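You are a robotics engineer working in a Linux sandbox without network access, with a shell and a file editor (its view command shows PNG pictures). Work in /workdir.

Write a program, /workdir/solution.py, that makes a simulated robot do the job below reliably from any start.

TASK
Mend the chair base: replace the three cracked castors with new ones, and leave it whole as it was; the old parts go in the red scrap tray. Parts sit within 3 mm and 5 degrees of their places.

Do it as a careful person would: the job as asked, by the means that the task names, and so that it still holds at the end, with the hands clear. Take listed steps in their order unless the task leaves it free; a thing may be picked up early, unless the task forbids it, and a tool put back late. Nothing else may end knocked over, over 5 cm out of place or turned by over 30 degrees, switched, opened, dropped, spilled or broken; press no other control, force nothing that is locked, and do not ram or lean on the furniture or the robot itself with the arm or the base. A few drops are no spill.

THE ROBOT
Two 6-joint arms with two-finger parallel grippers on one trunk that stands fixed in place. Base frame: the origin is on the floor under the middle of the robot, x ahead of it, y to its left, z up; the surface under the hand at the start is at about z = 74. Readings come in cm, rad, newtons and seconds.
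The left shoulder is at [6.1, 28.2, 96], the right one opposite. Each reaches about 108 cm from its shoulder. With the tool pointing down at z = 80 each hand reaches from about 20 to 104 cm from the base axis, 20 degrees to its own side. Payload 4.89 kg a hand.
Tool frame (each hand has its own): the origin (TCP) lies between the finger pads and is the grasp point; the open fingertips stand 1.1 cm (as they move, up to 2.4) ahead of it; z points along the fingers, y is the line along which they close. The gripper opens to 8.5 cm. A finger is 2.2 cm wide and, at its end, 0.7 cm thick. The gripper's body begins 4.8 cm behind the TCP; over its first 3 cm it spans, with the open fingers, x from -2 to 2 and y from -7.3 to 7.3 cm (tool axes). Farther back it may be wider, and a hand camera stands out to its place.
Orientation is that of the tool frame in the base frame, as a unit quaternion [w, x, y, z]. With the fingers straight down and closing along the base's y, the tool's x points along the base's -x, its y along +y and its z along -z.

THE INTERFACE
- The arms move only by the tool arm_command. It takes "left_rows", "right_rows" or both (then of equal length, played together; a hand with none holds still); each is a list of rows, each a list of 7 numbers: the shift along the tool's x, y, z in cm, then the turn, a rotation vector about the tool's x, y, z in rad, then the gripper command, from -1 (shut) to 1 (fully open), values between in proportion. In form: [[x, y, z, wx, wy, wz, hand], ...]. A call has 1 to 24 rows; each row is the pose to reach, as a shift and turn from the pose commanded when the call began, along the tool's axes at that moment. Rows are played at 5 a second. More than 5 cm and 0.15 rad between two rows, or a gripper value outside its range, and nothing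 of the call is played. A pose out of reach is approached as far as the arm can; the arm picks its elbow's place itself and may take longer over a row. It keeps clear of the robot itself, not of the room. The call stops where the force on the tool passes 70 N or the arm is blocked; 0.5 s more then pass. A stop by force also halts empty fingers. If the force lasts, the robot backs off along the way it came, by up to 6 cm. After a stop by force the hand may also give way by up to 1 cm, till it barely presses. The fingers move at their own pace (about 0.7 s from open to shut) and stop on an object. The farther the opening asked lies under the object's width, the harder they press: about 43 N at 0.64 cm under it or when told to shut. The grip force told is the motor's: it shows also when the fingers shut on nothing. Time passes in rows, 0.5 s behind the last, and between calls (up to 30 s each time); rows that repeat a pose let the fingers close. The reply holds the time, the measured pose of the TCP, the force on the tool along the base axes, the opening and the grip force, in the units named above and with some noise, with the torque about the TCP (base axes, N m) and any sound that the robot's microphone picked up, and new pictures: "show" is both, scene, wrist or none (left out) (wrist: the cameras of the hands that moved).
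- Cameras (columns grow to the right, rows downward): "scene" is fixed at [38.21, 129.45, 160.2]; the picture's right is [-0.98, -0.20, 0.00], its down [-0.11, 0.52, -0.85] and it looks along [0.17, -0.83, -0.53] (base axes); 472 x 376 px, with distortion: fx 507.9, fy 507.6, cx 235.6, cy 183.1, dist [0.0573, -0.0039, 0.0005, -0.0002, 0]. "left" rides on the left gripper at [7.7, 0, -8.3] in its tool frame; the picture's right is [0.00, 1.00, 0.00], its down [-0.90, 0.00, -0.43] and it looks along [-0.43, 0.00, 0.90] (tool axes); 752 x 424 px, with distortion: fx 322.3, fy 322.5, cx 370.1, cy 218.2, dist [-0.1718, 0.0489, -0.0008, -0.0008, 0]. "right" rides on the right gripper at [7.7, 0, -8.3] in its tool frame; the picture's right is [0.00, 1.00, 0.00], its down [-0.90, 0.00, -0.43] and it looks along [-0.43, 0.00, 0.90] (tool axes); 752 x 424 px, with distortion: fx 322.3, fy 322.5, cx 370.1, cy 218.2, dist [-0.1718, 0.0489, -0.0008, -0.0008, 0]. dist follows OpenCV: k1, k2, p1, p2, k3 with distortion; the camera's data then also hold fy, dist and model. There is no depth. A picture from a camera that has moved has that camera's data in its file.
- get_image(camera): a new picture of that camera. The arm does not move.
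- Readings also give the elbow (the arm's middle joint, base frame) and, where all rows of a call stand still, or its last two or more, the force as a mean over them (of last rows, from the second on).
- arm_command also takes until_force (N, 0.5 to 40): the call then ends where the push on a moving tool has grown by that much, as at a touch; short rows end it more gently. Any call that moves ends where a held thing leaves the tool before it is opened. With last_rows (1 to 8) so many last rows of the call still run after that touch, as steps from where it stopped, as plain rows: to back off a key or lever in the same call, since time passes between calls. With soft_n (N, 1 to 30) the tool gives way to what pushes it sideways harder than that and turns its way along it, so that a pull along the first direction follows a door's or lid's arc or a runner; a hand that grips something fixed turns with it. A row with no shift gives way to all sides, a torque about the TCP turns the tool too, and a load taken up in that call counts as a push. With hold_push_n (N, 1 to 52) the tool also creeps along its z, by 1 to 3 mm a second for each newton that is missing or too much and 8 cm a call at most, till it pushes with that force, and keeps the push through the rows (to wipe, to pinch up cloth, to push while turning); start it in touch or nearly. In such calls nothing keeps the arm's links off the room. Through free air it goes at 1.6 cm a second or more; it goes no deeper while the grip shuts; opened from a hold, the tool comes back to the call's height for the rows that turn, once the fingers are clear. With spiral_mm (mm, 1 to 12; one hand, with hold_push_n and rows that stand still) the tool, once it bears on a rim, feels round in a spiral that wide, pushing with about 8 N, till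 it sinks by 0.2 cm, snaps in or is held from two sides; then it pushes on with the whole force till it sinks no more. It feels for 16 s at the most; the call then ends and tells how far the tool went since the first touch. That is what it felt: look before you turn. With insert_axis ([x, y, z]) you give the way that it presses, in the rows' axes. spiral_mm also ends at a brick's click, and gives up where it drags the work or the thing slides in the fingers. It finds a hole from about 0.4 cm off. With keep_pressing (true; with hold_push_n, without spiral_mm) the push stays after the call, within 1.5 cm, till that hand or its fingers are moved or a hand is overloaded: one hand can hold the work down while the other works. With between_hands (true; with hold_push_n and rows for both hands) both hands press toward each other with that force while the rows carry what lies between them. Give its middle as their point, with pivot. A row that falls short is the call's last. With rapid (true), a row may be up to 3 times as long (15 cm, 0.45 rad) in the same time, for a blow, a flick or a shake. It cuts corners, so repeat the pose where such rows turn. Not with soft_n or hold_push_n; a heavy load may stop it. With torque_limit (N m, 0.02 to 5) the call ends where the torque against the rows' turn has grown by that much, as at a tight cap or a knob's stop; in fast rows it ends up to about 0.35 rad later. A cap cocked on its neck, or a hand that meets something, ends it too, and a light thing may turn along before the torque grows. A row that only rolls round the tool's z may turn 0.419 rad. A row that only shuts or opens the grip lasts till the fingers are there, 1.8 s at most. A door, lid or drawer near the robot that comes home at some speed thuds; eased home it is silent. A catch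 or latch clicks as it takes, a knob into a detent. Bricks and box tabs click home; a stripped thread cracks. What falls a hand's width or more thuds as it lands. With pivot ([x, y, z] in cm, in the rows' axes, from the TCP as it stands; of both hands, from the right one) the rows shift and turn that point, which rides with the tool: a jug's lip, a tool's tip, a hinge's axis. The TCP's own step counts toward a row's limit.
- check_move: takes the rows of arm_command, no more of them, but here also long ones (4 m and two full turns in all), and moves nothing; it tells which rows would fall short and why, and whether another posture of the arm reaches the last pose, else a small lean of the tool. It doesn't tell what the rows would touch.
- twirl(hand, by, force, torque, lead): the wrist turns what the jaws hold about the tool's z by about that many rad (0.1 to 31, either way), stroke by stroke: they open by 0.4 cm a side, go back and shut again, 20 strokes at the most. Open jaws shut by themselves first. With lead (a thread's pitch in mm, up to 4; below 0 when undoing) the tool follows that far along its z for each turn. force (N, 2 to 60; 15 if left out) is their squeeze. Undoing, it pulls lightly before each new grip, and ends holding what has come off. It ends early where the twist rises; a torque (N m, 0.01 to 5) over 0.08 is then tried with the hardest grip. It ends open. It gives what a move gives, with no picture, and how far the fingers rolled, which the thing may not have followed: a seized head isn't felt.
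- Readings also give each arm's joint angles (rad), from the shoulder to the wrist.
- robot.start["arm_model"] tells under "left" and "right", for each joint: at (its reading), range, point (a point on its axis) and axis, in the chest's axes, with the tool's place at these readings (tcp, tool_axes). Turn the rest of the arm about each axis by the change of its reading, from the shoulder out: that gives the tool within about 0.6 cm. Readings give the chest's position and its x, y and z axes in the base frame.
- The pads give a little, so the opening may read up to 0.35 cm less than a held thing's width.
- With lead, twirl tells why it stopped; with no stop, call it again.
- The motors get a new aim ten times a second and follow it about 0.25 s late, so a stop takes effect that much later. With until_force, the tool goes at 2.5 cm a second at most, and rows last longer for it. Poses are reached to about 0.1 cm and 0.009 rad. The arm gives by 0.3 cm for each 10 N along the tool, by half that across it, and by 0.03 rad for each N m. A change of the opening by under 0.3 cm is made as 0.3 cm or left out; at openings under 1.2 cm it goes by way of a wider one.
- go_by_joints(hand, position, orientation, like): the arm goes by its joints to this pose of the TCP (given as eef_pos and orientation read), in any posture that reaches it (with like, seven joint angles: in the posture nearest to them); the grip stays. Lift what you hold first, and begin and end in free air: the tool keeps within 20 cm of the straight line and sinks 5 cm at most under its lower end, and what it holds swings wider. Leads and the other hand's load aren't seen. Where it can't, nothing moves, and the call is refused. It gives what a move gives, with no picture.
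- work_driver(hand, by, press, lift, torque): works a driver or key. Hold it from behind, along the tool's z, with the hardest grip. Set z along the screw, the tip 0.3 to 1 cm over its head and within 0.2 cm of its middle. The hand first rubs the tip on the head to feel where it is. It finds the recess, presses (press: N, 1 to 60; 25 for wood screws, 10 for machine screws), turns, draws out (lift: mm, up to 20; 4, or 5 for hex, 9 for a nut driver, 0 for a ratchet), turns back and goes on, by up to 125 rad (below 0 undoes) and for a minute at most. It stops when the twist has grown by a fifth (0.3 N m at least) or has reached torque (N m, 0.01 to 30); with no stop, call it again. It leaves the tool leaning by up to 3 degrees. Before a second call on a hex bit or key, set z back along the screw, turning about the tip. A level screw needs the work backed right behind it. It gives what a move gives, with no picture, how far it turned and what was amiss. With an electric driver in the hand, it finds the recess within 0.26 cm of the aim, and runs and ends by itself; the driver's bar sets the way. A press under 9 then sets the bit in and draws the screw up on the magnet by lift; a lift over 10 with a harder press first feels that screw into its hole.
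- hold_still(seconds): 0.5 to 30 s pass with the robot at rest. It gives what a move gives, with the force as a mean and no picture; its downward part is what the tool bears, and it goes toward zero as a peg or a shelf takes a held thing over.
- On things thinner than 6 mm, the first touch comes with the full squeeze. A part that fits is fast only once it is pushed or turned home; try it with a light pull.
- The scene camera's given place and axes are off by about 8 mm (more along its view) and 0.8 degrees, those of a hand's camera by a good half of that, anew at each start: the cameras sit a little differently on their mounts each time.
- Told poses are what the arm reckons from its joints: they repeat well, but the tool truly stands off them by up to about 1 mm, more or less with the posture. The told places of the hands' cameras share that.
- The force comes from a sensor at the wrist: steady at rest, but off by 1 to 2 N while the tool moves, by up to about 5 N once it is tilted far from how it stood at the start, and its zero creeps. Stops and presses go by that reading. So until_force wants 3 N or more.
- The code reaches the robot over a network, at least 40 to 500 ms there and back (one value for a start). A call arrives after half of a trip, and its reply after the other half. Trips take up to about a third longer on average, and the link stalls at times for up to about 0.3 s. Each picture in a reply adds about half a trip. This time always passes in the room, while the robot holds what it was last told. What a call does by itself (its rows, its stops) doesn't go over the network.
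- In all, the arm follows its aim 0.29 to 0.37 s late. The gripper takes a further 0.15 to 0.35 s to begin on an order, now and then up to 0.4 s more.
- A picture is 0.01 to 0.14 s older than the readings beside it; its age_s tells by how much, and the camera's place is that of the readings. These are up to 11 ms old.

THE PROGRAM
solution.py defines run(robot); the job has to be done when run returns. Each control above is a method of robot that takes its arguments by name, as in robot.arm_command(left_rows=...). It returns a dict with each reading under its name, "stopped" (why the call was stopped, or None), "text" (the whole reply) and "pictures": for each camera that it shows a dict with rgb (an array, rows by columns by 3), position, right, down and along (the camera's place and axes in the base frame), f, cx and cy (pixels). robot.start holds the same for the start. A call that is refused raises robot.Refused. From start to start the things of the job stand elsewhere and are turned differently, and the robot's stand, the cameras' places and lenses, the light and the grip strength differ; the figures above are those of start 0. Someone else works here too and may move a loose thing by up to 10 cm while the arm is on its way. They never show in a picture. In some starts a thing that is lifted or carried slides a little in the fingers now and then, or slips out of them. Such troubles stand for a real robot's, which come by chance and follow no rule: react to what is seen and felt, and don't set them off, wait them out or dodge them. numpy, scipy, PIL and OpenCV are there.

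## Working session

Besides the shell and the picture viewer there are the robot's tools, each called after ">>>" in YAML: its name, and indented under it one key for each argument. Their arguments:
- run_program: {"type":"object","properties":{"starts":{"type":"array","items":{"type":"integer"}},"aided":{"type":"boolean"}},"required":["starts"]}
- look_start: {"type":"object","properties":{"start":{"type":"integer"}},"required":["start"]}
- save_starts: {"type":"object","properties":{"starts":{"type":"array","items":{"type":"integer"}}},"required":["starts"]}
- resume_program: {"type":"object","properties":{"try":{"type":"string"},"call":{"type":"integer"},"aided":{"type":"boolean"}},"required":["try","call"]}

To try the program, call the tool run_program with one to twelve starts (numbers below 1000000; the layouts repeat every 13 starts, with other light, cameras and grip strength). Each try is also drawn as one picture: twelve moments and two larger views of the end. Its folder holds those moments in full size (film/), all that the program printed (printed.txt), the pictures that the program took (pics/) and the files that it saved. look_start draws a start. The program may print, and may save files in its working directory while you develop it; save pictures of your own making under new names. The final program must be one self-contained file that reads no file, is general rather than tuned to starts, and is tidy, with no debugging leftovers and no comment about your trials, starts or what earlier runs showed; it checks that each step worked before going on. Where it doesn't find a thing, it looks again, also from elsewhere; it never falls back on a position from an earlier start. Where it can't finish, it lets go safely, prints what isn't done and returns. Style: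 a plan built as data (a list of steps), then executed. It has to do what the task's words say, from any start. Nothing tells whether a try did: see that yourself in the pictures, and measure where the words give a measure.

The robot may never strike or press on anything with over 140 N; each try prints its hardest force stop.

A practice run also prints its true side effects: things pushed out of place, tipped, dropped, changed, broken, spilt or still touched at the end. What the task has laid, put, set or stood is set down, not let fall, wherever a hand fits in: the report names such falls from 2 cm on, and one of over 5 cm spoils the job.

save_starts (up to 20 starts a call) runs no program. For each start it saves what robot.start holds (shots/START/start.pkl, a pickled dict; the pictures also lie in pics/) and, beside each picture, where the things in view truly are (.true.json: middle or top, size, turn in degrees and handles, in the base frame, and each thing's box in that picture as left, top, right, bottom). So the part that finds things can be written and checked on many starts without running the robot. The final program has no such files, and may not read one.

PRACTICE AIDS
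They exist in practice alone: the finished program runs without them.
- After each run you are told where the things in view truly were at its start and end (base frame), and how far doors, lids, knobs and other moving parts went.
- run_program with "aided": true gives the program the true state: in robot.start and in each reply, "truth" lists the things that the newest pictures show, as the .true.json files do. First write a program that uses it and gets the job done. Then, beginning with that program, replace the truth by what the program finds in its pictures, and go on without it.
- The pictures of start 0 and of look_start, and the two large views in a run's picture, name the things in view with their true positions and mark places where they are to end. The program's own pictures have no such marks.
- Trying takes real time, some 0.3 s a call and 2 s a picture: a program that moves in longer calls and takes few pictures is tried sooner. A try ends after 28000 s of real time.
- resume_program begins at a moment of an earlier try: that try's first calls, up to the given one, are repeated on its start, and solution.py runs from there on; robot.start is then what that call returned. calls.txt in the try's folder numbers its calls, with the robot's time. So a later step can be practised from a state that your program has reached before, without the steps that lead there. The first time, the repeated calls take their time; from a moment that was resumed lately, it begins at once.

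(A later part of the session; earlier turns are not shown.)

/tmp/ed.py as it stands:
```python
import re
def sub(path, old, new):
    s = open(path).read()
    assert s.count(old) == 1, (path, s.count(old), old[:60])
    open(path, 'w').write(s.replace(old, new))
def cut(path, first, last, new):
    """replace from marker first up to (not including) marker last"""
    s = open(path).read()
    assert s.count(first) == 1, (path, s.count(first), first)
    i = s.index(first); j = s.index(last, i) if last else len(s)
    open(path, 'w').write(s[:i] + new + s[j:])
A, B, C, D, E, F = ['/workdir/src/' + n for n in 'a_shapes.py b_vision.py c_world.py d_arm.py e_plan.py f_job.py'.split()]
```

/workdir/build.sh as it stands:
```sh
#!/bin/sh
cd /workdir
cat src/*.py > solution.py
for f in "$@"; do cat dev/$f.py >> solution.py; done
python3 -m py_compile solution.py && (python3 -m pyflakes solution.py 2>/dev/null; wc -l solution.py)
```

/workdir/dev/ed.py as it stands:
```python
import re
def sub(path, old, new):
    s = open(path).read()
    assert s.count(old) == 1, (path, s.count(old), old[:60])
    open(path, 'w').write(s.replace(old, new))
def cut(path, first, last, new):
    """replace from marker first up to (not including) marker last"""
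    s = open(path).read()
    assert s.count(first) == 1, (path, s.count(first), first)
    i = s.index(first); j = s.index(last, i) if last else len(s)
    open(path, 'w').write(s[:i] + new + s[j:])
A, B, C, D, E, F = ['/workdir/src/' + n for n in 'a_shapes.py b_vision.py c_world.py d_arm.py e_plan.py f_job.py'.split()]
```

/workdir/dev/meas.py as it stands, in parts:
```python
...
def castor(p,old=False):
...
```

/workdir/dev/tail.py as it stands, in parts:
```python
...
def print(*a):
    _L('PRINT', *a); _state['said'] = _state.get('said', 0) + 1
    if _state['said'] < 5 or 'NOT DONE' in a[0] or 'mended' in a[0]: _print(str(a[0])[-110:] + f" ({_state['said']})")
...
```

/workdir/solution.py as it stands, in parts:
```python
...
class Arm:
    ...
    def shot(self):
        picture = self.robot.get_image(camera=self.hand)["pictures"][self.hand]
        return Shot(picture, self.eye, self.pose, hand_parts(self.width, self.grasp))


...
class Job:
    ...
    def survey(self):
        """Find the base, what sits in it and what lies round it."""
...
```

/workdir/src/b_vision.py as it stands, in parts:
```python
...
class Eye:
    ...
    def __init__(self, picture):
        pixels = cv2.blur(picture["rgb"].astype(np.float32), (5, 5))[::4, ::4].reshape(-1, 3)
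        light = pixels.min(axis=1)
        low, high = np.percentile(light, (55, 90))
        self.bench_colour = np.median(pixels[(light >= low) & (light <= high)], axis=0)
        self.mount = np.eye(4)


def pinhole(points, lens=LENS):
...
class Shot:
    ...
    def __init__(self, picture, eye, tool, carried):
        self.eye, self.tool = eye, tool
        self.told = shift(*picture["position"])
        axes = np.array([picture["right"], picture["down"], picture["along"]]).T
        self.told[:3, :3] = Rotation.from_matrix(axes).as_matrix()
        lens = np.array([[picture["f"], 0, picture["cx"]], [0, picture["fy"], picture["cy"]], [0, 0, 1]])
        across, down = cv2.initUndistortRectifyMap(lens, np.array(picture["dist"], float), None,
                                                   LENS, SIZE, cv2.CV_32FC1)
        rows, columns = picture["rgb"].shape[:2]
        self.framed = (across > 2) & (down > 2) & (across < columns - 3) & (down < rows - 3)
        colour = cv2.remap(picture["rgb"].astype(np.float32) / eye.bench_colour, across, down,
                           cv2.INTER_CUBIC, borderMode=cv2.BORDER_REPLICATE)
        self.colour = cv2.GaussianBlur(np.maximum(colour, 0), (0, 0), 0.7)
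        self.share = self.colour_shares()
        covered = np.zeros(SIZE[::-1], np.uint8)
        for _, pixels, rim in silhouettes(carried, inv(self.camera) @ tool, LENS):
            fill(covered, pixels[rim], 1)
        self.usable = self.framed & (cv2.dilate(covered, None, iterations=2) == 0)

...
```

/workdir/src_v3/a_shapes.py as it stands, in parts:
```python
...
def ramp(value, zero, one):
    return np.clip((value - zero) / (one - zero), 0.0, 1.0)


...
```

>>> run_program:
  starts: [81,82,83,84,85,86,87,88,89,90,91,92]

```text
start 81: the program ran to its end; ended at 867 s after 311 calls; force stops 0; side effects: none; picture: runs/023_start81/film.png
truly, at the start (base frame, cm): blue castor middle [59.7, 38.9, 76.3], turned -179.0 degrees; blue castor middle [76.5, 23.5, 76.3], turned 158.0 degrees; blue castor middle [90.1, -23.8, 84.3], turned -90.0 degrees; blue castor middle [90.1, 3.9, 84.3], turned -90.0 degrees; blue castor middle [50.6, -0.4, 76.3], turned 170.0 degrees; cracked castor middle [47.4, -10.0, 84.3], turned -90.0 degrees; cracked castor middle [63.7, -32.4, 84.3], turned -90.0 degrees; cracked castor middle [63.7, 12.5, 84.3], turned -90.0 degrees; scrap tray top [57.0, -48.5, 74.4], turned -90.0 degrees; castor block middle [50.8, 20.0, 75.4], turned -90.0 degrees; chair base leaflet middle [92.8, 29.3, 87.3], turned -92.0 degrees; red scrap tray middle [57.0, -48.5, 76.7], turned -90.0 degrees
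truly, at the end (base frame, cm): blue castor middle [63.7, -32.4, 84.3], turned -90.0 degrees; blue castor middle [47.4, -9.9, 84.3], turned -88.0 degrees; blue castor middle [90.1, -23.8, 84.3], turned -90.0 degrees; blue castor middle [90.1, 3.9, 84.3], turned -90.0 degrees; blue castor middle [63.7, 12.5, 84.3], turned -90.0 degrees; cracked castor middle [63.6, -51.6, 76.0], turned 30.0 degrees; cracked castor middle [54.8, -52.2, 76.0], turned -180.0 degrees; cracked castor middle [50.3, -45.2, 76.0], turned -150.0 degrees; scrap tray top [57.0, -48.5, 74.4], turned -90.0 degrees
stand a new castor in leg 3: the castor slipped out of the fingers
The chair base is mended.

start 82: the program ran to its end; ended at 802 s after 332 calls; force stops 0; side effects: none; picture: runs/023_start82/film.png
truly, at the start (base frame, cm): blue castor middle [66.8, 44.5, 76.3], turned -34.0 degrees; blue castor middle [60.8, 26.0, 76.3], turned 31.0 degrees; blue castor middle [80.1, -3.9, 84.3], turned -90.0 degrees; blue castor middle [80.1, 23.9, 84.3], turned -90.0 degrees; blue castor middle [52.0, 45.8, 76.3], turned 35.0 degrees; cracked castor middle [37.4, 10.0, 84.3], turned -90.0 degrees; cracked castor middle [53.7, -12.4, 84.3], turned -90.0 degrees; cracked castor middle [53.7, 32.4, 84.3], turned -90.0 degrees; scrap tray top [47.0, -28.5, 74.4], turned -90.0 degrees; red scrap tray middle [47.0, -28.5, 76.7], turned -90.0 degrees; chair base leaflet middle [88.0, 49.6, 87.3], turned -89.0 degrees; castor block middle [40.8, 40.0, 75.4], turned -90.0 degrees
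truly, at the end (base frame, cm): blue castor middle [53.7, -12.4, 84.3], turned -90.0 degrees; blue castor middle [53.7, 32.4, 84.3], turned -91.0 degrees; blue castor middle [80.1, -3.9, 84.3], turned -90.0 degrees; blue castor middle [80.1, 23.9, 84.3], turned -90.0 degrees; blue castor middle [37.4, 10.0, 84.3], turned -90.0 degrees; cracked castor middle [53.5, -31.7, 76.0], turned 30.0 degrees; cracked castor middle [44.8, -25.3, 76.0], turned 0.0 degrees; cracked castor middle [40.5, -31.8, 76.0], turned -30.0 degrees; scrap tray top [47.0, -28.5, 74.4], turned -90.0 degrees
The chair base is mended.

start 83: the program ran to its end; ended at 744 s after 281 calls; force stops 0; side effects: none; picture: runs/023_start83/film.png
truly, at the start (base frame, cm): blue castor middle [58.7, 41.0, 76.3], turned -33.0 degrees; blue castor middle [45.2, 58.4, 76.3], turned -23.0 degrees; blue castor middle [85.1, -3.9, 84.3], turned -90.0 degrees; blue castor middle [85.1, 23.9, 84.3], turned -90.0 degrees; blue castor middle [57.1, 51.7, 76.3], turned -11.0 degrees; cracked castor middle [42.4, 10.0, 84.3], turned -90.0 degrees; cracked castor middle [58.7, -12.4, 84.3], turned -90.0 degrees; cracked castor middle [58.7, 32.4, 84.3], turned -90.0 degrees; scrap tray top [52.0, -28.5, 74.4], turned -90.0 degrees; castor block middle [45.8, 40.0, 75.4], turned -90.0 degrees; red scrap tray middle [52.0, -28.5, 76.7], turned -90.0 degrees; chair base leaflet middle [92.0, 49.0, 87.3], turned -91.0 degrees
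truly, at the end (base frame, cm): blue castor middle [58.7, 41.0, 76.3], turned -33.0 degrees; blue castor middle [45.2, 58.4, 76.3], turned -23.0 degrees; blue castor middle [85.1, -3.9, 84.3], turned -90.0 degrees; blue castor middle [85.1, 23.9, 84.3], turned -90.0 degrees; blue castor middle [57.1, 51.7, 76.3], turned -11.0 degrees; cracked castor middle [42.4, 10.0, 84.3], turned -90.0 degrees; cracked castor middle [58.7, -12.4, 84.3], turned -90.0 degrees; cracked castor middle [58.7, 32.4, 84.3], turned -90.0 degrees; scrap tray top [52.0, -28.5, 74.4], turned -90.0 degrees
survey the bench: not every castor on the base could be made out
survey the bench: not every castor on the base could be made out
survey the bench: not every castor on the base could be made out
survey the bench: not every castor on the base could be made out
survey the bench: not every castor on the base could be made out
NOT DONE: survey the bench

start 84: the program ran to its end; ended at 792 s after 335 calls; force stops 0; side effects: none; picture: runs/023_start84/film.png
truly, at the start (base frame, cm): blue castor middle [66.6, 23.5, 76.3], turned -18.0 degrees; blue castor middle [40.2, 18.6, 76.3], turned -14.0 degrees; blue castor middle [85.1, -3.9, 84.3], turned -90.0 degrees; blue castor middle [85.1, 23.9, 84.3], turned -90.0 degrees; blue castor middle [39.9, 32.2, 76.3], turned -89.0 degrees; cracked castor middle [42.4, 10.0, 84.3], turned -90.0 degrees; cracked castor middle [58.7, -12.4, 84.3], turned -90.0 degrees; cracked castor middle [58.7, 32.4, 84.3], turned -90.0 degrees; scrap tray top [52.0, -28.5, 74.4], turned -90.0 degrees; castor block middle [45.8, 40.0, 75.4], turned -90.0 degrees; red scrap tray middle [52.0, -28.5, 76.7], turned -90.0 degrees
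truly, at the end (base frame, cm): blue castor middle [58.7, 32.5, 84.3], turned -90.0 degrees; blue castor middle [58.7, -12.4, 84.3], turned -90.0 degrees; blue castor middle [85.1, -3.9, 84.3], turned -90.0 degrees; blue castor middle [85.1, 23.9, 84.3], turned -90.0 degrees; blue castor middle [42.4, 10.0, 84.3], turned -90.0 degrees; cracked castor middle [58.6, -25.3, 76.0], turned 150.0 degrees; cracked castor middle [49.7, -24.8, 76.0], turned 0.0 degrees; cracked castor middle [45.3, -31.8, 76.0], turned -30.0 degrees; scrap tray top [52.0, -28.5, 74.4], turned -90.0 degrees
The chair base is mended.

start 85: the program ran to its end; ended at 1151 s after 430 calls; force stops 0; side effects: none; picture: runs/023_start85/film.png
truly, at the start (base frame, cm): blue castor middle [51.9, 50.4, 76.3], turned -13.0 degrees; blue castor middle [58.8, 5.2, 76.3], turned 54.0 degrees; blue castor middle [95.1, -13.9, 84.3], turned -90.0 degrees; blue castor middle [95.1, 13.9, 84.3], turned -90.0 degrees; blue castor middle [76.2, 14.6, 76.3], turned -176.0 degrees; cracked castor middle [52.4, 0.0, 84.3], turned -90.0 degrees; cracked castor middle [68.7, -22.4, 84.3], turned -90.0 degrees; cracked castor middle [68.7, 22.4, 84.3], turned -90.0 degrees; scrap tray top [62.0, -38.5, 74.4], turned -90.0 degrees; red scrap tray middle [62.0, -38.5, 76.7], turned -90.0 degrees; castor block middle [58.8, 23.9, 75.4], turned -100.0 degrees
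truly, at the end (base frame, cm): blue castor middle [68.7, -22.4, 84.3], turned -89.0 degrees; blue castor middle [68.7, 22.5, 84.3], turned -90.0 degrees; blue castor middle [95.1, -13.9, 84.3], turned -90.0 degrees; blue castor middle [95.1, 13.9, 84.3], turned -90.0 degrees; blue castor middle [52.4, 0.0, 84.3], turned -91.0 degrees; cracked castor middle [68.9, -34.9, 76.0], turned 147.0 degrees; cracked castor middle [61.0, -43.5, 76.0], turned -60.0 degrees; cracked castor middle [55.0, -35.0, 76.0], turned -146.0 degrees; scrap tray top [62.0, -38.5, 74.4], turned -90.0 degrees
scrap the cracked castor of leg 4: the castor did not come to rest where it should
scrap the cracked castor of leg 4: the castor did not come to rest where it should
stand a new castor in leg 4: the castor does not sit in the hand as it should
stand a new castor in leg 4: the castor did not come to rest where it should
The chair base is mended.

start 86: the program ran to its end; ended at 702 s after 296 calls; force stops 0; side effects: none; picture: runs/023_start86/film.png
truly, at the start (base frame, cm): blue castor middle [75.4, 17.4, 76.3], turned 168.0 degrees; blue castor middle [74.1, 32.5, 76.3], turned -68.0 degrees; blue castor middle [90.1, -13.8, 84.3], turned -90.0 degrees; blue castor middle [90.1, 13.9, 84.3], turned -90.0 degrees; blue castor middle [47.9, 9.2, 76.3], turned -123.0 degrees; cracked castor middle [47.4, 0.0, 84.3], turned -90.0 degrees; cracked castor middle [63.7, -22.4, 84.3], turned -90.0 degrees; cracked castor middle [63.7, 22.5, 84.3], turned -90.0 degrees; scrap tray top [72.9, -30.6, 74.4], turned -34.0 degrees; red scrap tray middle [72.9, -30.6, 76.7], turned -34.0 degrees; castor block middle [50.8, 30.0, 75.4], turned -90.0 degrees
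truly, at the end (base frame, cm): blue castor middle [63.7, 22.5, 84.3], turned -89.0 degrees; blue castor middle [63.7, -22.4, 84.3], turned -90.0 degrees; blue castor middle [90.1, -13.8, 84.3], turned -90.0 degrees; blue castor middle [90.1, 13.9, 84.3], turned -90.0 degrees; blue castor middle [47.4, 0.0, 84.3], turned -91.0 degrees; cracked castor middle [73.9, -23.2, 76.0], turned -154.0 degrees; cracked castor middle [74.5, -34.5, 76.0], turned -124.0 degrees; cracked castor middle [66.6, -34.2, 76.0], turned -94.0 degrees; scrap tray top [72.9, -30.6, 74.4], turned -34.0 degrees
The chair base is mended.

start 87: the program ran to its end; ended at 672 s after 280 calls; force stops 0; side effects: none; picture: runs/023_start87/film.png
truly, at the start (base frame, cm): blue castor middle [44.7, 45.1, 76.3], turned 153.0 degrees; blue castor middle [51.8, 30.1, 76.3], turned 42.0 degrees; blue castor middle [80.1, -18.9, 84.3], turned -90.0 degrees; blue castor middle [80.1, 8.9, 84.3], turned -90.0 degrees; blue castor middle [43.5, 5.9, 76.3], turned -180.0 degrees; cracked castor middle [37.4, -5.0, 84.3], turned -90.0 degrees; cracked castor middle [53.7, -27.4, 84.3], turned -90.0 degrees; cracked castor middle [53.7, 17.4, 84.3], turned -90.0 degrees; scrap tray top [47.0, -43.5, 74.4], turned -90.0 degrees; castor block middle [40.8, 25.0, 75.4], turned -90.0 degrees; red scrap tray middle [47.0, -43.5, 76.7], turned -90.0 degrees; chair base leaflet middle [80.0, 34.8, 87.3], turned -91.0 degrees
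truly, at the end (base frame, cm): blue castor middle [37.4, -5.0, 84.3], turned -90.0 degrees; blue castor middle [53.7, -27.5, 84.3], turned -91.0 degrees; blue castor middle [80.1, -18.9, 84.3], turned -90.0 degrees; blue castor middle [80.1, 8.9, 84.3], turned -90.0 degrees; blue castor middle [53.7, 17.5, 84.3], turned -89.0 degrees; cracked castor middle [53.6, -46.5, 76.0], turned 30.0 degrees; cracked castor middle [44.8, -47.3, 76.0], turned -180.0 degrees; cracked castor middle [40.5, -40.3, 76.0], turned -150.0 degrees; scrap tray top [47.0, -43.5, 74.4], turned -90.0 degrees
The chair base is mended.

start 88: the program ran to its end; ended at 829 s after 318 calls; force stops 0; side effects: none; picture: runs/023_start88/film.png
truly, at the start (base frame, cm): blue castor middle [86.5, 32.2, 76.3], turned -71.0 degrees; blue castor middle [62.5, 44.2, 76.3], turned 57.0 degrees; blue castor middle [95.1, -8.9, 84.3], turned -90.0 degrees; blue castor middle [95.1, 18.9, 84.3], turned -90.0 degrees; blue castor middle [77.1, 21.0, 76.3], turned 22.0 degrees; cracked castor middle [52.4, 5.0, 84.3], turned -90.0 degrees; cracked castor middle [68.7, -17.4, 84.3], turned -90.0 degrees; cracked castor middle [68.7, 27.4, 84.3], turned -90.0 degrees; scrap tray top [62.0, -33.5, 74.4], turned -90.0 degrees; castor block middle [55.4, 36.4, 75.4], turned -93.0 degrees; red scrap tray middle [62.0, -33.5, 76.7], turned -90.0 degrees
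truly, at the end (base frame, cm): blue castor middle [68.7, -17.4, 84.3], turned -90.0 degrees; blue castor middle [68.7, 27.4, 84.3], turned -91.0 degrees; blue castor middle [95.1, -8.9, 84.3], turned -90.0 degrees; blue castor middle [95.1, 18.9, 84.3], turned -90.0 degrees; blue castor middle [52.4, 5.0, 84.3], turned -90.0 degrees; cracked castor middle [68.8, -37.0, 76.0], turned 30.0 degrees; cracked castor middle [58.6, -37.1, 76.0], turned -180.0 degrees; cracked castor middle [55.3, -30.8, 76.0], turned -30.0 degrees; scrap tray top [62.0, -33.5, 74.4], turned -90.0 degrees
The chair base is mended.

start 89: the program ran to its end; ended at 762 s after 325 calls; force stops 0; side effects: none; picture: runs/023_start89/film.png
truly, at the start (base frame, cm): blue castor middle [47.2, 55.1, 76.3], turned -158.0 degrees; blue castor middle [65.9, 18.1, 76.3], turned -22.0 degrees; blue castor middle [85.1, -8.9, 84.3], turned -90.0 degrees; blue castor middle [85.1, 18.9, 84.3], turned -90.0 degrees; blue castor middle [57.5, 36.7, 76.3], turned -144.0 degrees; cracked castor middle [42.4, 5.0, 84.3], turned -90.0 degrees; cracked castor middle [58.7, -17.4, 84.3], turned -90.0 degrees; cracked castor middle [58.7, 27.4, 84.3], turned -90.0 degrees; scrap tray top [64.5, -22.2, 74.4], turned 136.0 degrees; red scrap tray middle [64.5, -22.2, 76.7], turned 136.0 degrees; castor block middle [45.8, 35.0, 75.4], turned -90.0 degrees
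truly, at the end (base frame, cm): blue castor middle [42.4, 5.0, 84.3], turned -91.0 degrees; blue castor middle [58.7, 27.4, 84.3], turned -90.0 degrees; blue castor middle [85.1, -8.9, 84.3], turned -90.0 degrees; blue castor middle [85.1, 18.9, 84.3], turned -90.0 degrees; blue castor middle [58.7, -17.5, 84.3], turned -90.0 degrees; cracked castor middle [66.8, -15.2, 76.0], turned -164.0 degrees; cracked castor middle [68.6, -23.0, 76.0], turned -134.0 degrees; cracked castor middle [61.9, -29.1, 76.0], turned -104.0 degrees; scrap tray top [64.6, -22.3, 74.4], turned 136.0 degrees
The chair base is mended.

start 90: the program ran to its end; ended at 778 s after 310 calls; force stops 0; side effects: none; picture: runs/023_start90/film.png
truly, at the start (base frame, cm): blue castor middle [58.5, 43.0, 76.3], turned 166.0 degrees; blue castor middle [51.8, 6.4, 76.3], turned 58.0 degrees; blue castor middle [85.1, -13.9, 84.3], turned -90.0 degrees; blue castor middle [85.1, 13.9, 84.3], turned -90.0 degrees; blue castor middle [57.2, 31.3, 76.3], turned 79.0 degrees; cracked castor middle [42.4, 0.0, 84.3], turned -90.0 degrees; cracked castor middle [58.7, -22.4, 84.3], turned -90.0 degrees; cracked castor middle [58.7, 22.4, 84.3], turned -90.0 degrees; scrap tray top [52.0, -38.5, 74.4], turned -90.0 degrees; castor block middle [45.8, 30.0, 75.4], turned -90.0 degrees; red scrap tray middle [52.0, -38.5, 76.7], turned -90.0 degrees
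truly, at the end (base frame, cm): blue castor middle [58.7, -22.5, 84.3], turned -90.0 degrees; blue castor middle [58.7, 22.4, 84.3], turned -91.0 degrees; blue castor middle [85.1, -13.9, 84.3], turned -90.0 degrees; blue castor middle [85.1, 13.9, 84.3], turned -90.0 degrees; blue castor middle [42.4, 0.0, 84.3], turned -90.0 degrees; cracked castor middle [58.8, -41.9, 76.0], turned 30.0 degrees; cracked castor middle [49.7, -42.4, 76.0], turned -180.0 degrees; cracked castor middle [45.4, -35.4, 76.0], turned -150.0 degrees; scrap tray top [52.0, -38.5, 74.4], turned -90.0 degrees
The chair base is mended.

start 91: the program ran to its end; ended at 665 s after 292 calls; force stops 0; side effects: none; picture: runs/023_start91/film.png
truly, at the start (base frame, cm): blue castor middle [69.1, 48.8, 76.3], turned -36.0 degrees; blue castor middle [49.5, 16.0, 76.3], turned 172.0 degrees; blue castor middle [90.1, -8.9, 84.3], turned -90.0 degrees; blue castor middle [90.1, 18.9, 84.3], turned -90.0 degrees; blue castor middle [52.3, -5.6, 76.3], turned -162.0 degrees; cracked castor middle [47.4, 5.0, 84.3], turned -90.0 degrees; cracked castor middle [63.7, -17.4, 84.3], turned -90.0 degrees; cracked castor middle [63.7, 27.4, 84.3], turned -90.0 degrees; scrap tray top [57.0, -33.5, 74.4], turned -90.0 degrees; castor block middle [50.8, 35.0, 75.4], turned -90.0 degrees; red scrap tray middle [57.0, -33.5, 76.7], turned -90.0 degrees
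truly, at the end (base frame, cm): blue castor middle [47.4, 5.0, 84.3], turned -90.0 degrees; blue castor middle [63.7, -17.5, 84.3], turned -90.0 degrees; blue castor middle [90.1, -8.9, 84.3], turned -90.0 degrees; blue castor middle [90.1, 18.9, 84.3], turned -90.0 degrees; blue castor middle [63.7, 27.4, 84.3], turned -90.0 degrees; cracked castor middle [63.7, -36.9, 76.0], turned 30.0 degrees; cracked castor middle [53.4, -37.0, 76.0], turned -180.0 degrees; cracked castor middle [50.3, -30.9, 76.0], turned -30.0 degrees; scrap tray top [57.0, -33.5, 74.4], turned -90.0 degrees
The chair base is mended.

start 92: the program ran to its end; ended at 736 s after 308 calls; force stops 0; side effects: none; picture: runs/023_start92/film.png
truly, at the start (base frame, cm): blue castor middle [53.3, 32.1, 76.3], turned -26.0 degrees; blue castor middle [43.9, 27.7, 78.1], turned 97.0 degrees; blue castor middle [85.1, -13.9, 84.3], turned -90.0 degrees; blue castor middle [85.1, 13.9, 84.3], turned -90.0 degrees; blue castor middle [72.6, 18.4, 76.3], turned -144.0 degrees; cracked castor middle [42.4, 0.0, 84.3], turned -90.0 degrees; cracked castor middle [58.7, -22.4, 84.3], turned -90.0 degrees; cracked castor middle [58.7, 22.4, 84.3], turned -90.0 degrees; scrap tray top [57.8, -32.3, 74.4], turned -56.0 degrees; red scrap tray middle [57.8, -32.3, 76.7], turned -56.0 degrees; castor block middle [42.4, 32.3, 75.4], turned -96.0 degrees; chair base leaflet middle [92.9, 39.0, 87.3], turned -90.0 degrees
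truly, at the end (base frame, cm): blue castor middle [42.4, 0.0, 84.3], turned -91.0 degrees; blue castor middle [58.7, -22.5, 84.3], turned -90.0 degrees; blue castor middle [85.1, -13.9, 84.3], turned -90.0 degrees; blue castor middle [85.1, 13.9, 84.3], turned -90.0 degrees; blue castor middle [58.7, 22.4, 84.3], turned -90.0 degrees; cracked castor middle [63.6, -28.9, 76.0], turned -176.0 degrees; cracked castor middle [57.6, -36.0, 76.0], turned -146.0 degrees; cracked castor middle [50.5, -33.4, 76.0], turned -114.0 degrees; scrap tray top [57.8, -32.3, 74.4], turned -56.0 degrees
stand a new castor in leg 3: the left arm has no clear way
The chair base is mended.
```

```bash
cd /workdir && cp solution.py dev/solution_023.py; ls runs/023_start83/pics | head -8; cat runs/023_start83/pics/$(ls runs/023_start83/pics | grep json | sed -n 5p); python3 - <<'E'
import cv2, glob, numpy as np
fs = sorted(glob.glob('/workdir/runs/023_start83/pics/*.png'))
fs = [f for f in fs if 'scene' not in f][2:14]; print(fs)
ims = [cv2.resize(cv2.imread(f), None, fx=.66, fy=.66, interpolation=cv2.INTER_AREA) for f in fs]
cv2.imwrite('/workdir/a.png', np.vstack([np.hstack(ims[i:i+3]) for i in range(0, 12, 3)]))
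E
cat > dev/once.py <<'E'
def run(robot):
    job = Job(robot)
    try: job.survey(); print('ok', [k.castor.kind[0] for k in job.world.sockets], job.world.missing)
    except Setback as e: print(str(e) + str([k.castor and k.castor.kind[0] for k in job.world.sockets]))
    job.arms[0].shot(); job.arms[1].shot()
E
./build.sh tail once
```

```text
000_left.json
000_left.png
000_right.json
000_right.png
000_scene.json
000_scene.png
001_left.json
001_left.png
{"position": [47.88, -6.76, 116.7], "right": [-0.0002, 1.0, 0.0008], "down": [0.902, -0.0002, 0.4318], "along": [0.4318, 0.0008, -0.902], "f": 322.3, "cx": 370.1, "cy": 218.2, "fy": 322.5, "dist": [-0.1718, 0.0489, -0.0008, -0.0008, 0], "model": "radial", "age_s": 0.03}['/workdir/runs/023_start83/pics/001_left.png', '/workdir/runs/023_start83/pics/002_right.png', '/workdir/runs/023_start83/pics/006_left.png', '/workdir/runs/023_start83/pics/010_left.png', '/workdir/runs/023_start83/pics/014_left.png', '/workdir/runs/023_start83/pics/018_right.png', '/workdir/runs/023_start83/pics/021_right.png', '/workdir/runs/023_start83/pics/023_right.png', '/workdir/runs/023_start83/pics/026_right.png', '/workdir/runs/023_start83/pics/029_right.png', '/workdir/runs/023_start83/pics/031_right.png', '/workdir/runs/023_start83/pics/035_left.png']
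1802 solution.py
```

View /workdir/a.png

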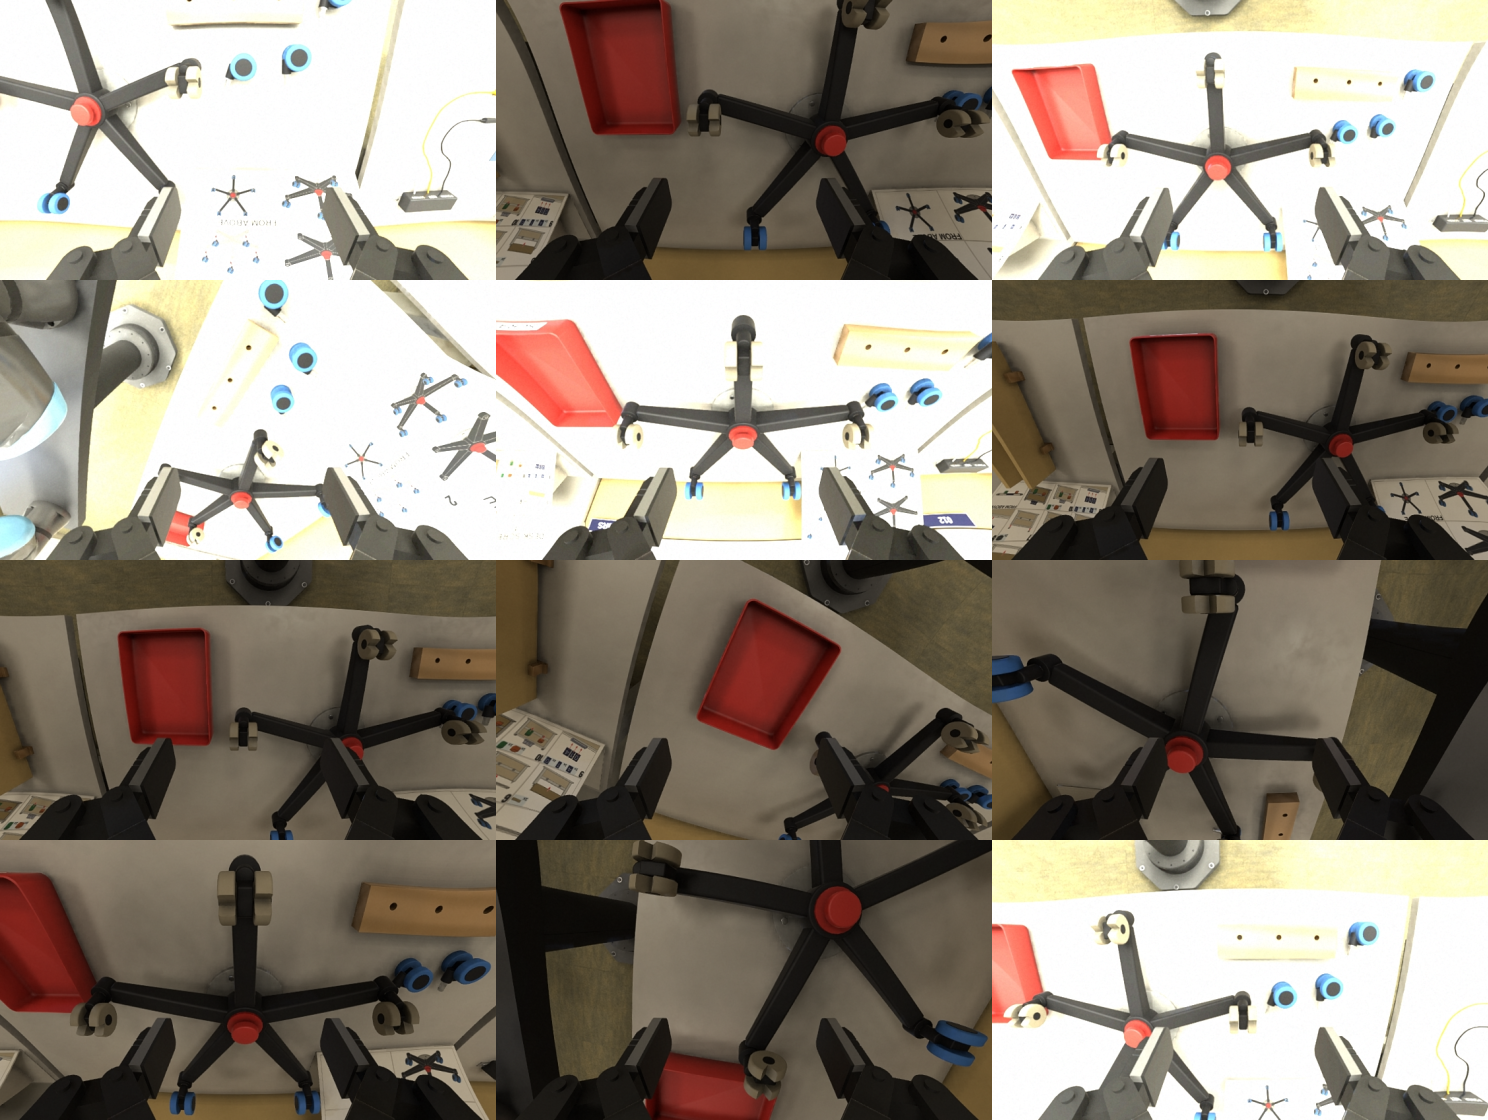

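```bash
cd /workdir && cat > dev/expo.py <<'E'
import cv2, glob, numpy as np, sys
rows = []
for g in sys.argv[1:]:
  for f in sorted(glob.glob(g)):
    im = cv2.imread(f)[..., ::-1].astype(np.float32)
    px = cv2.blur(im, (5, 5))[::4, ::4].reshape(-1, 3); l = px.min(1); lo, hi = np.percentile(l, (55, 90)); b = np.median(px[(l >= lo) & (l <= hi)], 0)
    fin = np.median(np.r_[im[385:420, 150:210].reshape(-1, 3), im[385:420, 540:600].reshape(-1, 3)], 0)
    rows.append((b.mean(), f.split('/')[1].replace('start', '') + f.split('_')[-1][0], b.round().astype(int), fin.round().astype(int), round(float((im.max(2) > 252).mean()), 2)))
rows.sort(key=lambda r: r[0])
print(len(rows), np.percentile([r[0] for r in rows], (0, 2, 5, 10, 25, 50, 75, 90, 95, 98, 100)).round())
for r in rows[:8] + rows[len(rows)//2-1:len(rows)//2+2] + rows[-14:]: print(*r[1:])
E
python3 dev/expo.py 'runs/01[3489]_*/pics/000_[lr]*.png' 'runs/02[03]_*/pics/000_[lr]*.png' 'runs/012_*/pics/000_[lr]*.png'; ls shots/0 shots/0/pics
```

```text
160 [ 72.  88.  92.  97. 102. 108. 114. 124. 129. 133. 254.]
014_39r [84 75 58] [10  9  6] 0.0
013_29l [96 87 67] [17 15 11] 0.0
018_56r [98 90 71] [14 12  9] 0.0
012_12r [101  92  72] [18 17 14] 0.0
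018_51l [96 94 79] [14 14 10] 0.0
014_43r [95 95 80] [18 19 16] 0.0
018_51r [98 95 79] [20 20 17] 0.0
014_39l [104  95  75] [14 12  9] 0.0
020_75l [121 111  90] [18 16 11] 0.0
019_61r [121 113  90] [28 27 23] 0.0
020_80r [122 112  90] [22 20 15] 0.0
020_70r [143 130 104] [26 25 22] 0.0
023_85l [140 131 106] [26 24 19] 0.0
013_26r [139 132 108] [30 28 24] 0.0
019_64l [136 134 111] [22 23 18] 0.0
018_47l [142 133 107] [25 23 18] 0.0
012_4l [148 133 105] [28 26 21] 0.0
019_59l [148 135 106] [27 25 18] 0.0
023_81l [147 137 108] [25 24 19] 0.0
020_70l [146 136 110] [27 25 21] 0.0
012_1l [149 138 112] [28 25 20] 0.0
023_85r [146 139 115] [29 27 22] 0.0
023_81r [155 138 108] [33 30 26] 0.0
012_11l [146 138 116] [30 28 24] 0.0
023_83l [254 254 254] [103 101  88] 0.75
shots/0:
pics
start.pkl

shots/0/pics:
000_left.json
000_left.png
000_left.true.json
000_right.json
000_right.png
000_right.true.json
000_scene.json
000_scene.png
000_scene.true.json
```

>>> save_starts:
  starts: [1000,1001,1002,1003,1004,1005,1006,1007,1008,1009,1010,1011,1012,1013,1014,1015,1016,1017,1018,1019]

```text
shots/1000: start.pkl, pics/000_scene.true.json, pics/000_right.true.json, pics/000_left.true.json
shots/1001: start.pkl, pics/000_scene.true.json, pics/000_right.true.json, pics/000_left.true.json
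shots/1002: start.pkl, pics/000_scene.true.json, pics/000_right.true.json, pics/000_left.true.json
shots/1003: start.pkl, pics/000_scene.true.json, pics/000_right.true.json, pics/000_left.true.json
shots/1004: start.pkl, pics/000_scene.true.json, pics/000_right.true.json, pics/000_left.true.json
shots/1005: start.pkl, pics/000_scene.true.json, pics/000_right.true.json, pics/000_left.true.json
shots/1006: start.pkl, pics/000_scene.true.json, pics/000_right.true.json, pics/000_left.true.json
shots/1007: start.pkl, pics/000_scene.true.json, pics/000_right.true.json, pics/000_left.true.json
shots/1008: start.pkl, pics/000_scene.true.json, pics/000_right.true.json, pics/000_left.true.json
shots/1009: start.pkl, pics/000_scene.true.json, pics/000_right.true.json, pics/000_left.true.json
shots/1010: start.pkl, pics/000_scene.true.json, pics/000_right.true.json, pics/000_left.true.json
shots/1011: start.pkl, pics/000_scene.true.json, pics/000_right.true.json, pics/000_left.true.json
shots/1012: start.pkl, pics/000_scene.true.json, pics/000_right.true.json, pics/000_left.true.json
shots/1013: start.pkl, pics/000_scene.true.json, pics/000_right.true.json, pics/000_left.true.json
shots/1014: start.pkl, pics/000_scene.true.json, pics/000_right.true.json, pics/000_left.true.json
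shots/1015: start.pkl, pics/000_scene.true.json, pics/000_right.true.json, pics/000_left.true.json
shots/1016: start.pkl, pics/000_scene.true.json, pics/000_right.true.json, pics/000_left.true.json
shots/1017: start.pkl, pics/000_scene.true.json, pics/000_right.true.json, pics/000_left.true.json
shots/1018: start.pkl, pics/000_scene.true.json, pics/000_right.true.json, pics/000_left.true.json
shots/1019: start.pkl, pics/000_scene.true.json, pics/000_right.true.json, pics/000_left.true.json
```

>>> save_starts:
  starts: [1020,1021,1022,1023,1024,1025,1026,1027,1028,1029,1030,1031,1032,1033,1034,1035,1036,1037,1038,1039]

```text
shots/1020: start.pkl, pics/000_scene.true.json, pics/000_right.true.json, pics/000_left.true.json
shots/1021: start.pkl, pics/000_scene.true.json, pics/000_right.true.json, pics/000_left.true.json
shots/1022: start.pkl, pics/000_scene.true.json, pics/000_right.true.json, pics/000_left.true.json
shots/1023: start.pkl, pics/000_scene.true.json, pics/000_right.true.json, pics/000_left.true.json
shots/1024: start.pkl, pics/000_scene.true.json, pics/000_right.true.json, pics/000_left.true.json
shots/1025: start.pkl, pics/000_scene.true.json, pics/000_right.true.json, pics/000_left.true.json
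shots/1026: start.pkl, pics/000_scene.true.json, pics/000_right.true.json, pics/000_left.true.json
shots/1027: start.pkl, pics/000_scene.true.json, pics/000_right.true.json, pics/000_left.true.json
shots/1028: start.pkl, pics/000_scene.true.json, pics/000_right.true.json, pics/000_left.true.json
shots/1029: start.pkl, pics/000_scene.true.json, pics/000_right.true.json, pics/000_left.true.json
shots/1030: start.pkl, pics/000_scene.true.json, pics/000_right.true.json, pics/000_left.true.json
shots/1031: start.pkl, pics/000_scene.true.json, pics/000_right.true.json, pics/000_left.true.json
shots/1032: start.pkl, pics/000_scene.true.json, pics/000_right.true.json, pics/000_left.true.json
shots/1033: start.pkl, pics/000_scene.true.json, pics/000_right.true.json, pics/000_left.true.json
shots/1034: start.pkl, pics/000_scene.true.json, pics/000_right.true.json, pics/000_left.true.json
shots/1035: start.pkl, pics/000_scene.true.json, pics/000_right.true.json, pics/000_left.true.json
shots/1036: start.pkl, pics/000_scene.true.json, pics/000_right.true.json, pics/000_left.true.json
shots/1037: start.pkl, pics/000_scene.true.json, pics/000_right.true.json, pics/000_left.true.json
shots/1038: start.pkl, pics/000_scene.true.json, pics/000_right.true.json, pics/000_left.true.json
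shots/1039: start.pkl, pics/000_scene.true.json, pics/000_right.true.json, pics/000_left.true.json
```

>>> save_starts:
  starts: [1040,1041,1042,1043,1044,1045,1046,1047,1048,1049,1050,1051,1052,1053,1054,1055,1056,1057,1058,1059]

```text
shots/1040: start.pkl, pics/000_scene.true.json, pics/000_right.true.json, pics/000_left.true.json
shots/1041: start.pkl, pics/000_scene.true.json, pics/000_right.true.json, pics/000_left.true.json
shots/1042: start.pkl, pics/000_scene.true.json, pics/000_right.true.json, pics/000_left.true.json
shots/1043: start.pkl, pics/000_scene.true.json, pics/000_right.true.json, pics/000_left.true.json
shots/1044: start.pkl, pics/000_scene.true.json, pics/000_right.true.json, pics/000_left.true.json
shots/1045: start.pkl, pics/000_scene.true.json, pics/000_right.true.json, pics/000_left.true.json
shots/1046: start.pkl, pics/000_scene.true.json, pics/000_right.true.json, pics/000_left.true.json
shots/1047: start.pkl, pics/000_scene.true.json, pics/000_right.true.json, pics/000_left.true.json
shots/1048: start.pkl, pics/000_scene.true.json, pics/000_right.true.json, pics/000_left.true.json
shots/1049: start.pkl, pics/000_scene.true.json, pics/000_right.true.json, pics/000_left.true.json
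shots/1050: start.pkl, pics/000_scene.true.json, pics/000_right.true.json, pics/000_left.true.json
shots/1051: start.pkl, pics/000_scene.true.json, pics/000_right.true.json, pics/000_left.true.json
shots/1052: start.pkl, pics/000_scene.true.json, pics/000_right.true.json, pics/000_left.true.json
shots/1053: start.pkl, pics/000_scene.true.json, pics/000_right.true.json, pics/000_left.true.json
shots/1054: start.pkl, pics/000_scene.true.json, pics/000_right.true.json, pics/000_left.true.json
shots/1055: start.pkl, pics/000_scene.true.json, pics/000_right.true.json, pics/000_left.true.json
shots/1056: start.pkl, pics/000_scene.true.json, pics/000_right.true.json, pics/000_left.true.json
shots/1057: start.pkl, pics/000_scene.true.json, pics/000_right.true.json, pics/000_left.true.json
shots/1058: start.pkl, pics/000_scene.true.json, pics/000_right.true.json, pics/000_left.true.json
shots/1059: start.pkl, pics/000_scene.true.json, pics/000_right.true.json, pics/000_left.true.json
```

>>> save_starts:
  starts: [1060,1061,1062,1063,1064,1065,1066,1067,1068,1069,1070,1071,1072,1073,1074,1075,1076,1077,1078,1079]

```text
shots/1060: start.pkl, pics/000_scene.true.json, pics/000_right.true.json, pics/000_left.true.json
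shots/1061: start.pkl, pics/000_scene.true.json, pics/000_right.true.json, pics/000_left.true.json
shots/1062: start.pkl, pics/000_scene.true.json, pics/000_right.true.json, pics/000_left.true.json
shots/1063: start.pkl, pics/000_scene.true.json, pics/000_right.true.json, pics/000_left.true.json
shots/1064: start.pkl, pics/000_scene.true.json, pics/000_right.true.json, pics/000_left.true.json
shots/1065: start.pkl, pics/000_scene.true.json, pics/000_right.true.json, pics/000_left.true.json
shots/1066: start.pkl, pics/000_scene.true.json, pics/000_right.true.json, pics/000_left.true.json
shots/1067: start.pkl, pics/000_scene.true.json, pics/000_right.true.json, pics/000_left.true.json
shots/1068: start.pkl, pics/000_scene.true.json, pics/000_right.true.json, pics/000_left.true.json
shots/1069: start.pkl, pics/000_scene.true.json, pics/000_right.true.json, pics/000_left.true.json
shots/1070: start.pkl, pics/000_scene.true.json, pics/000_right.true.json, pics/000_left.true.json
shots/1071: start.pkl, pics/000_scene.true.json, pics/000_right.true.json, pics/000_left.true.json
shots/1072: start.pkl, pics/000_scene.true.json, pics/000_right.true.json, pics/000_left.true.json
shots/1073: start.pkl, pics/000_scene.true.json, pics/000_right.true.json, pics/000_left.true.json
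shots/1074: start.pkl, pics/000_scene.true.json, pics/000_right.true.json, pics/000_left.true.json
shots/1075: start.pkl, pics/000_scene.true.json, pics/000_right.true.json, pics/000_left.true.json
shots/1076: start.pkl, pics/000_scene.true.json, pics/000_right.true.json, pics/000_left.true.json
shots/1077: start.pkl, pics/000_scene.true.json, pics/000_right.true.json, pics/000_left.true.json
shots/1078: start.pkl, pics/000_scene.true.json, pics/000_right.true.json, pics/000_left.true.json
shots/1079: start.pkl, pics/000_scene.true.json, pics/000_right.true.json, pics/000_left.true.json
```

>>> save_starts:
  starts: [1080,1081,1082,1083,1084,1085,1086,1087,1088,1089,1090,1091,1092,1093,1094,1095,1096,1097,1098,1099]

```text
shots/1080: start.pkl, pics/000_scene.true.json, pics/000_right.true.json, pics/000_left.true.json
shots/1081: start.pkl, pics/000_scene.true.json, pics/000_right.true.json, pics/000_left.true.json
shots/1082: start.pkl, pics/000_scene.true.json, pics/000_right.true.json, pics/000_left.true.json
shots/1083: start.pkl, pics/000_scene.true.json, pics/000_right.true.json, pics/000_left.true.json
shots/1084: start.pkl, pics/000_scene.true.json, pics/000_right.true.json, pics/000_left.true.json
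shots/1085: start.pkl, pics/000_scene.true.json, pics/000_right.true.json, pics/000_left.true.json
shots/1086: start.pkl, pics/000_scene.true.json, pics/000_right.true.json, pics/000_left.true.json
shots/1087: start.pkl, pics/000_scene.true.json, pics/000_right.true.json, pics/000_left.true.json
shots/1088: start.pkl, pics/000_scene.true.json, pics/000_right.true.json, pics/000_left.true.json
shots/1089: start.pkl, pics/000_scene.true.json, pics/000_right.true.json, pics/000_left.true.json
shots/1090: start.pkl, pics/000_scene.true.json, pics/000_right.true.json, pics/000_left.true.json
shots/1091: start.pkl, pics/000_scene.true.json, pics/000_right.true.json, pics/000_left.true.json
shots/1092: start.pkl, pics/000_scene.true.json, pics/000_right.true.json, pics/000_left.true.json
shots/1093: start.pkl, pics/000_scene.true.json, pics/000_right.true.json, pics/000_left.true.json
shots/1094: start.pkl, pics/000_scene.true.json, pics/000_right.true.json, pics/000_left.true.json
shots/1095: start.pkl, pics/000_scene.true.json, pics/000_right.true.json, pics/000_left.true.json
shots/1096: start.pkl, pics/000_scene.true.json, pics/000_right.true.json, pics/000_left.true.json
shots/1097: start.pkl, pics/000_scene.true.json, pics/000_right.true.json, pics/000_left.true.json
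shots/1098: start.pkl, pics/000_scene.true.json, pics/000_right.true.json, pics/000_left.true.json
shots/1099: start.pkl, pics/000_scene.true.json, pics/000_right.true.json, pics/000_left.true.json
```

>>> save_starts:
  starts: [1100,1101,1102,1103,1104,1105,1106,1107,1108,1109,1110,1111,1112,1113,1114,1115,1116,1117,1118,1119]

```text
shots/1100: start.pkl, pics/000_scene.true.json, pics/000_right.true.json, pics/000_left.true.json
shots/1101: start.pkl, pics/000_scene.true.json, pics/000_right.true.json, pics/000_left.true.json
shots/1102: start.pkl, pics/000_scene.true.json, pics/000_right.true.json, pics/000_left.true.json
shots/1103: start.pkl, pics/000_scene.true.json, pics/000_right.true.json, pics/000_left.true.json
shots/1104: start.pkl, pics/000_scene.true.json, pics/000_right.true.json, pics/000_left.true.json
shots/1105: start.pkl, pics/000_scene.true.json, pics/000_right.true.json, pics/000_left.true.json
shots/1106: start.pkl, pics/000_scene.true.json, pics/000_right.true.json, pics/000_left.true.json
shots/1107: start.pkl, pics/000_scene.true.json, pics/000_right.true.json, pics/000_left.true.json
shots/1108: start.pkl, pics/000_scene.true.json, pics/000_right.true.json, pics/000_left.true.json
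shots/1109: start.pkl, pics/000_scene.true.json, pics/000_right.true.json, pics/000_left.true.json
shots/1110: start.pkl, pics/000_scene.true.json, pics/000_right.true.json, pics/000_left.true.json
shots/1111: start.pkl, pics/000_scene.true.json, pics/000_right.true.json, pics/000_left.true.json
shots/1112: start.pkl, pics/000_scene.true.json, pics/000_right.true.json, pics/000_left.true.json
shots/1113: start.pkl, pics/000_scene.true.json, pics/000_right.true.json, pics/000_left.true.json
shots/1114: start.pkl, pics/000_scene.true.json, pics/000_right.true.json, pics/000_left.true.json
shots/1115: start.pkl, pics/000_scene.true.json, pics/000_right.true.json, pics/000_left.true.json
shots/1116: start.pkl, pics/000_scene.true.json, pics/000_right.true.json, pics/000_left.true.json
shots/1117: start.pkl, pics/000_scene.true.json, pics/000_right.true.json, pics/000_left.true.json
shots/1118: start.pkl, pics/000_scene.true.json, pics/000_right.true.json, pics/000_left.true.json
shots/1119: start.pkl, pics/000_scene.true.json, pics/000_right.true.json, pics/000_left.true.json
```

```bash
cd /workdir && python3 dev/expo.py 'shots/1???/pics/000_[lr]*.png' | sed -n '1,5p;19,30p'
```

```text
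240 [ 79.  86.  92.  95. 100. 108. 117. 128. 134. 138. 148.]
1033l [91 82 66] [10  8  6] 0.0
1014r [95 86 67] [17 17 15] 0.0
1004r [96 86 67] [16 14 11] 0.0
1075r [91 88 73] [17 17 15] 0.0
1030l [159 139 111] [31 27 21] 0.0
1077r [154 142 115] [25 25 22] 0.0
1041l [153 143 116] [23 21 16] 0.0
1000r [150 147 122] [31 31 27] 0.0
1108l [148 149 129] [29 30 25] 0.0
1022l [165 154 121] [37 35 28] 0.0
1081r [167 153 122] [31 29 23] 0.0
1038l [162 155 125] [22 22 17] 0.0
```

```bash
cd /workdir && python3 - <<'E'
exec(open('/workdir/dev/ed.py').read())
sub(B, '''        self.mount = np.eye(4)

''', '''        if self.bench_colour.max() > 250:   # overexposed: the dark fingers give the scale instead
            self.bench_colour = np.median(pixels[light < np.percentile(light, 15)], axis=0) / 0.22
        self.mount = np.eye(4)

    def balanced(self, rgb):
        """Colours as shares of the bench's; what is clipped counts as at least as light as the bench."""
        return np.maximum(rgb / self.bench_colour, ramp(rgb, 220, 253))

''')
sub(B, 'picture["rgb"].astype(np.float32) / eye.bench_colour', 'eye.balanced(picture["rgb"].astype(np.float32))')
s = open(C).read()
if not s.startswith('\n\n'): open(C, 'w').write('\n' + s)
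E
./build.sh tail
```

```text
1804 solution.py
```

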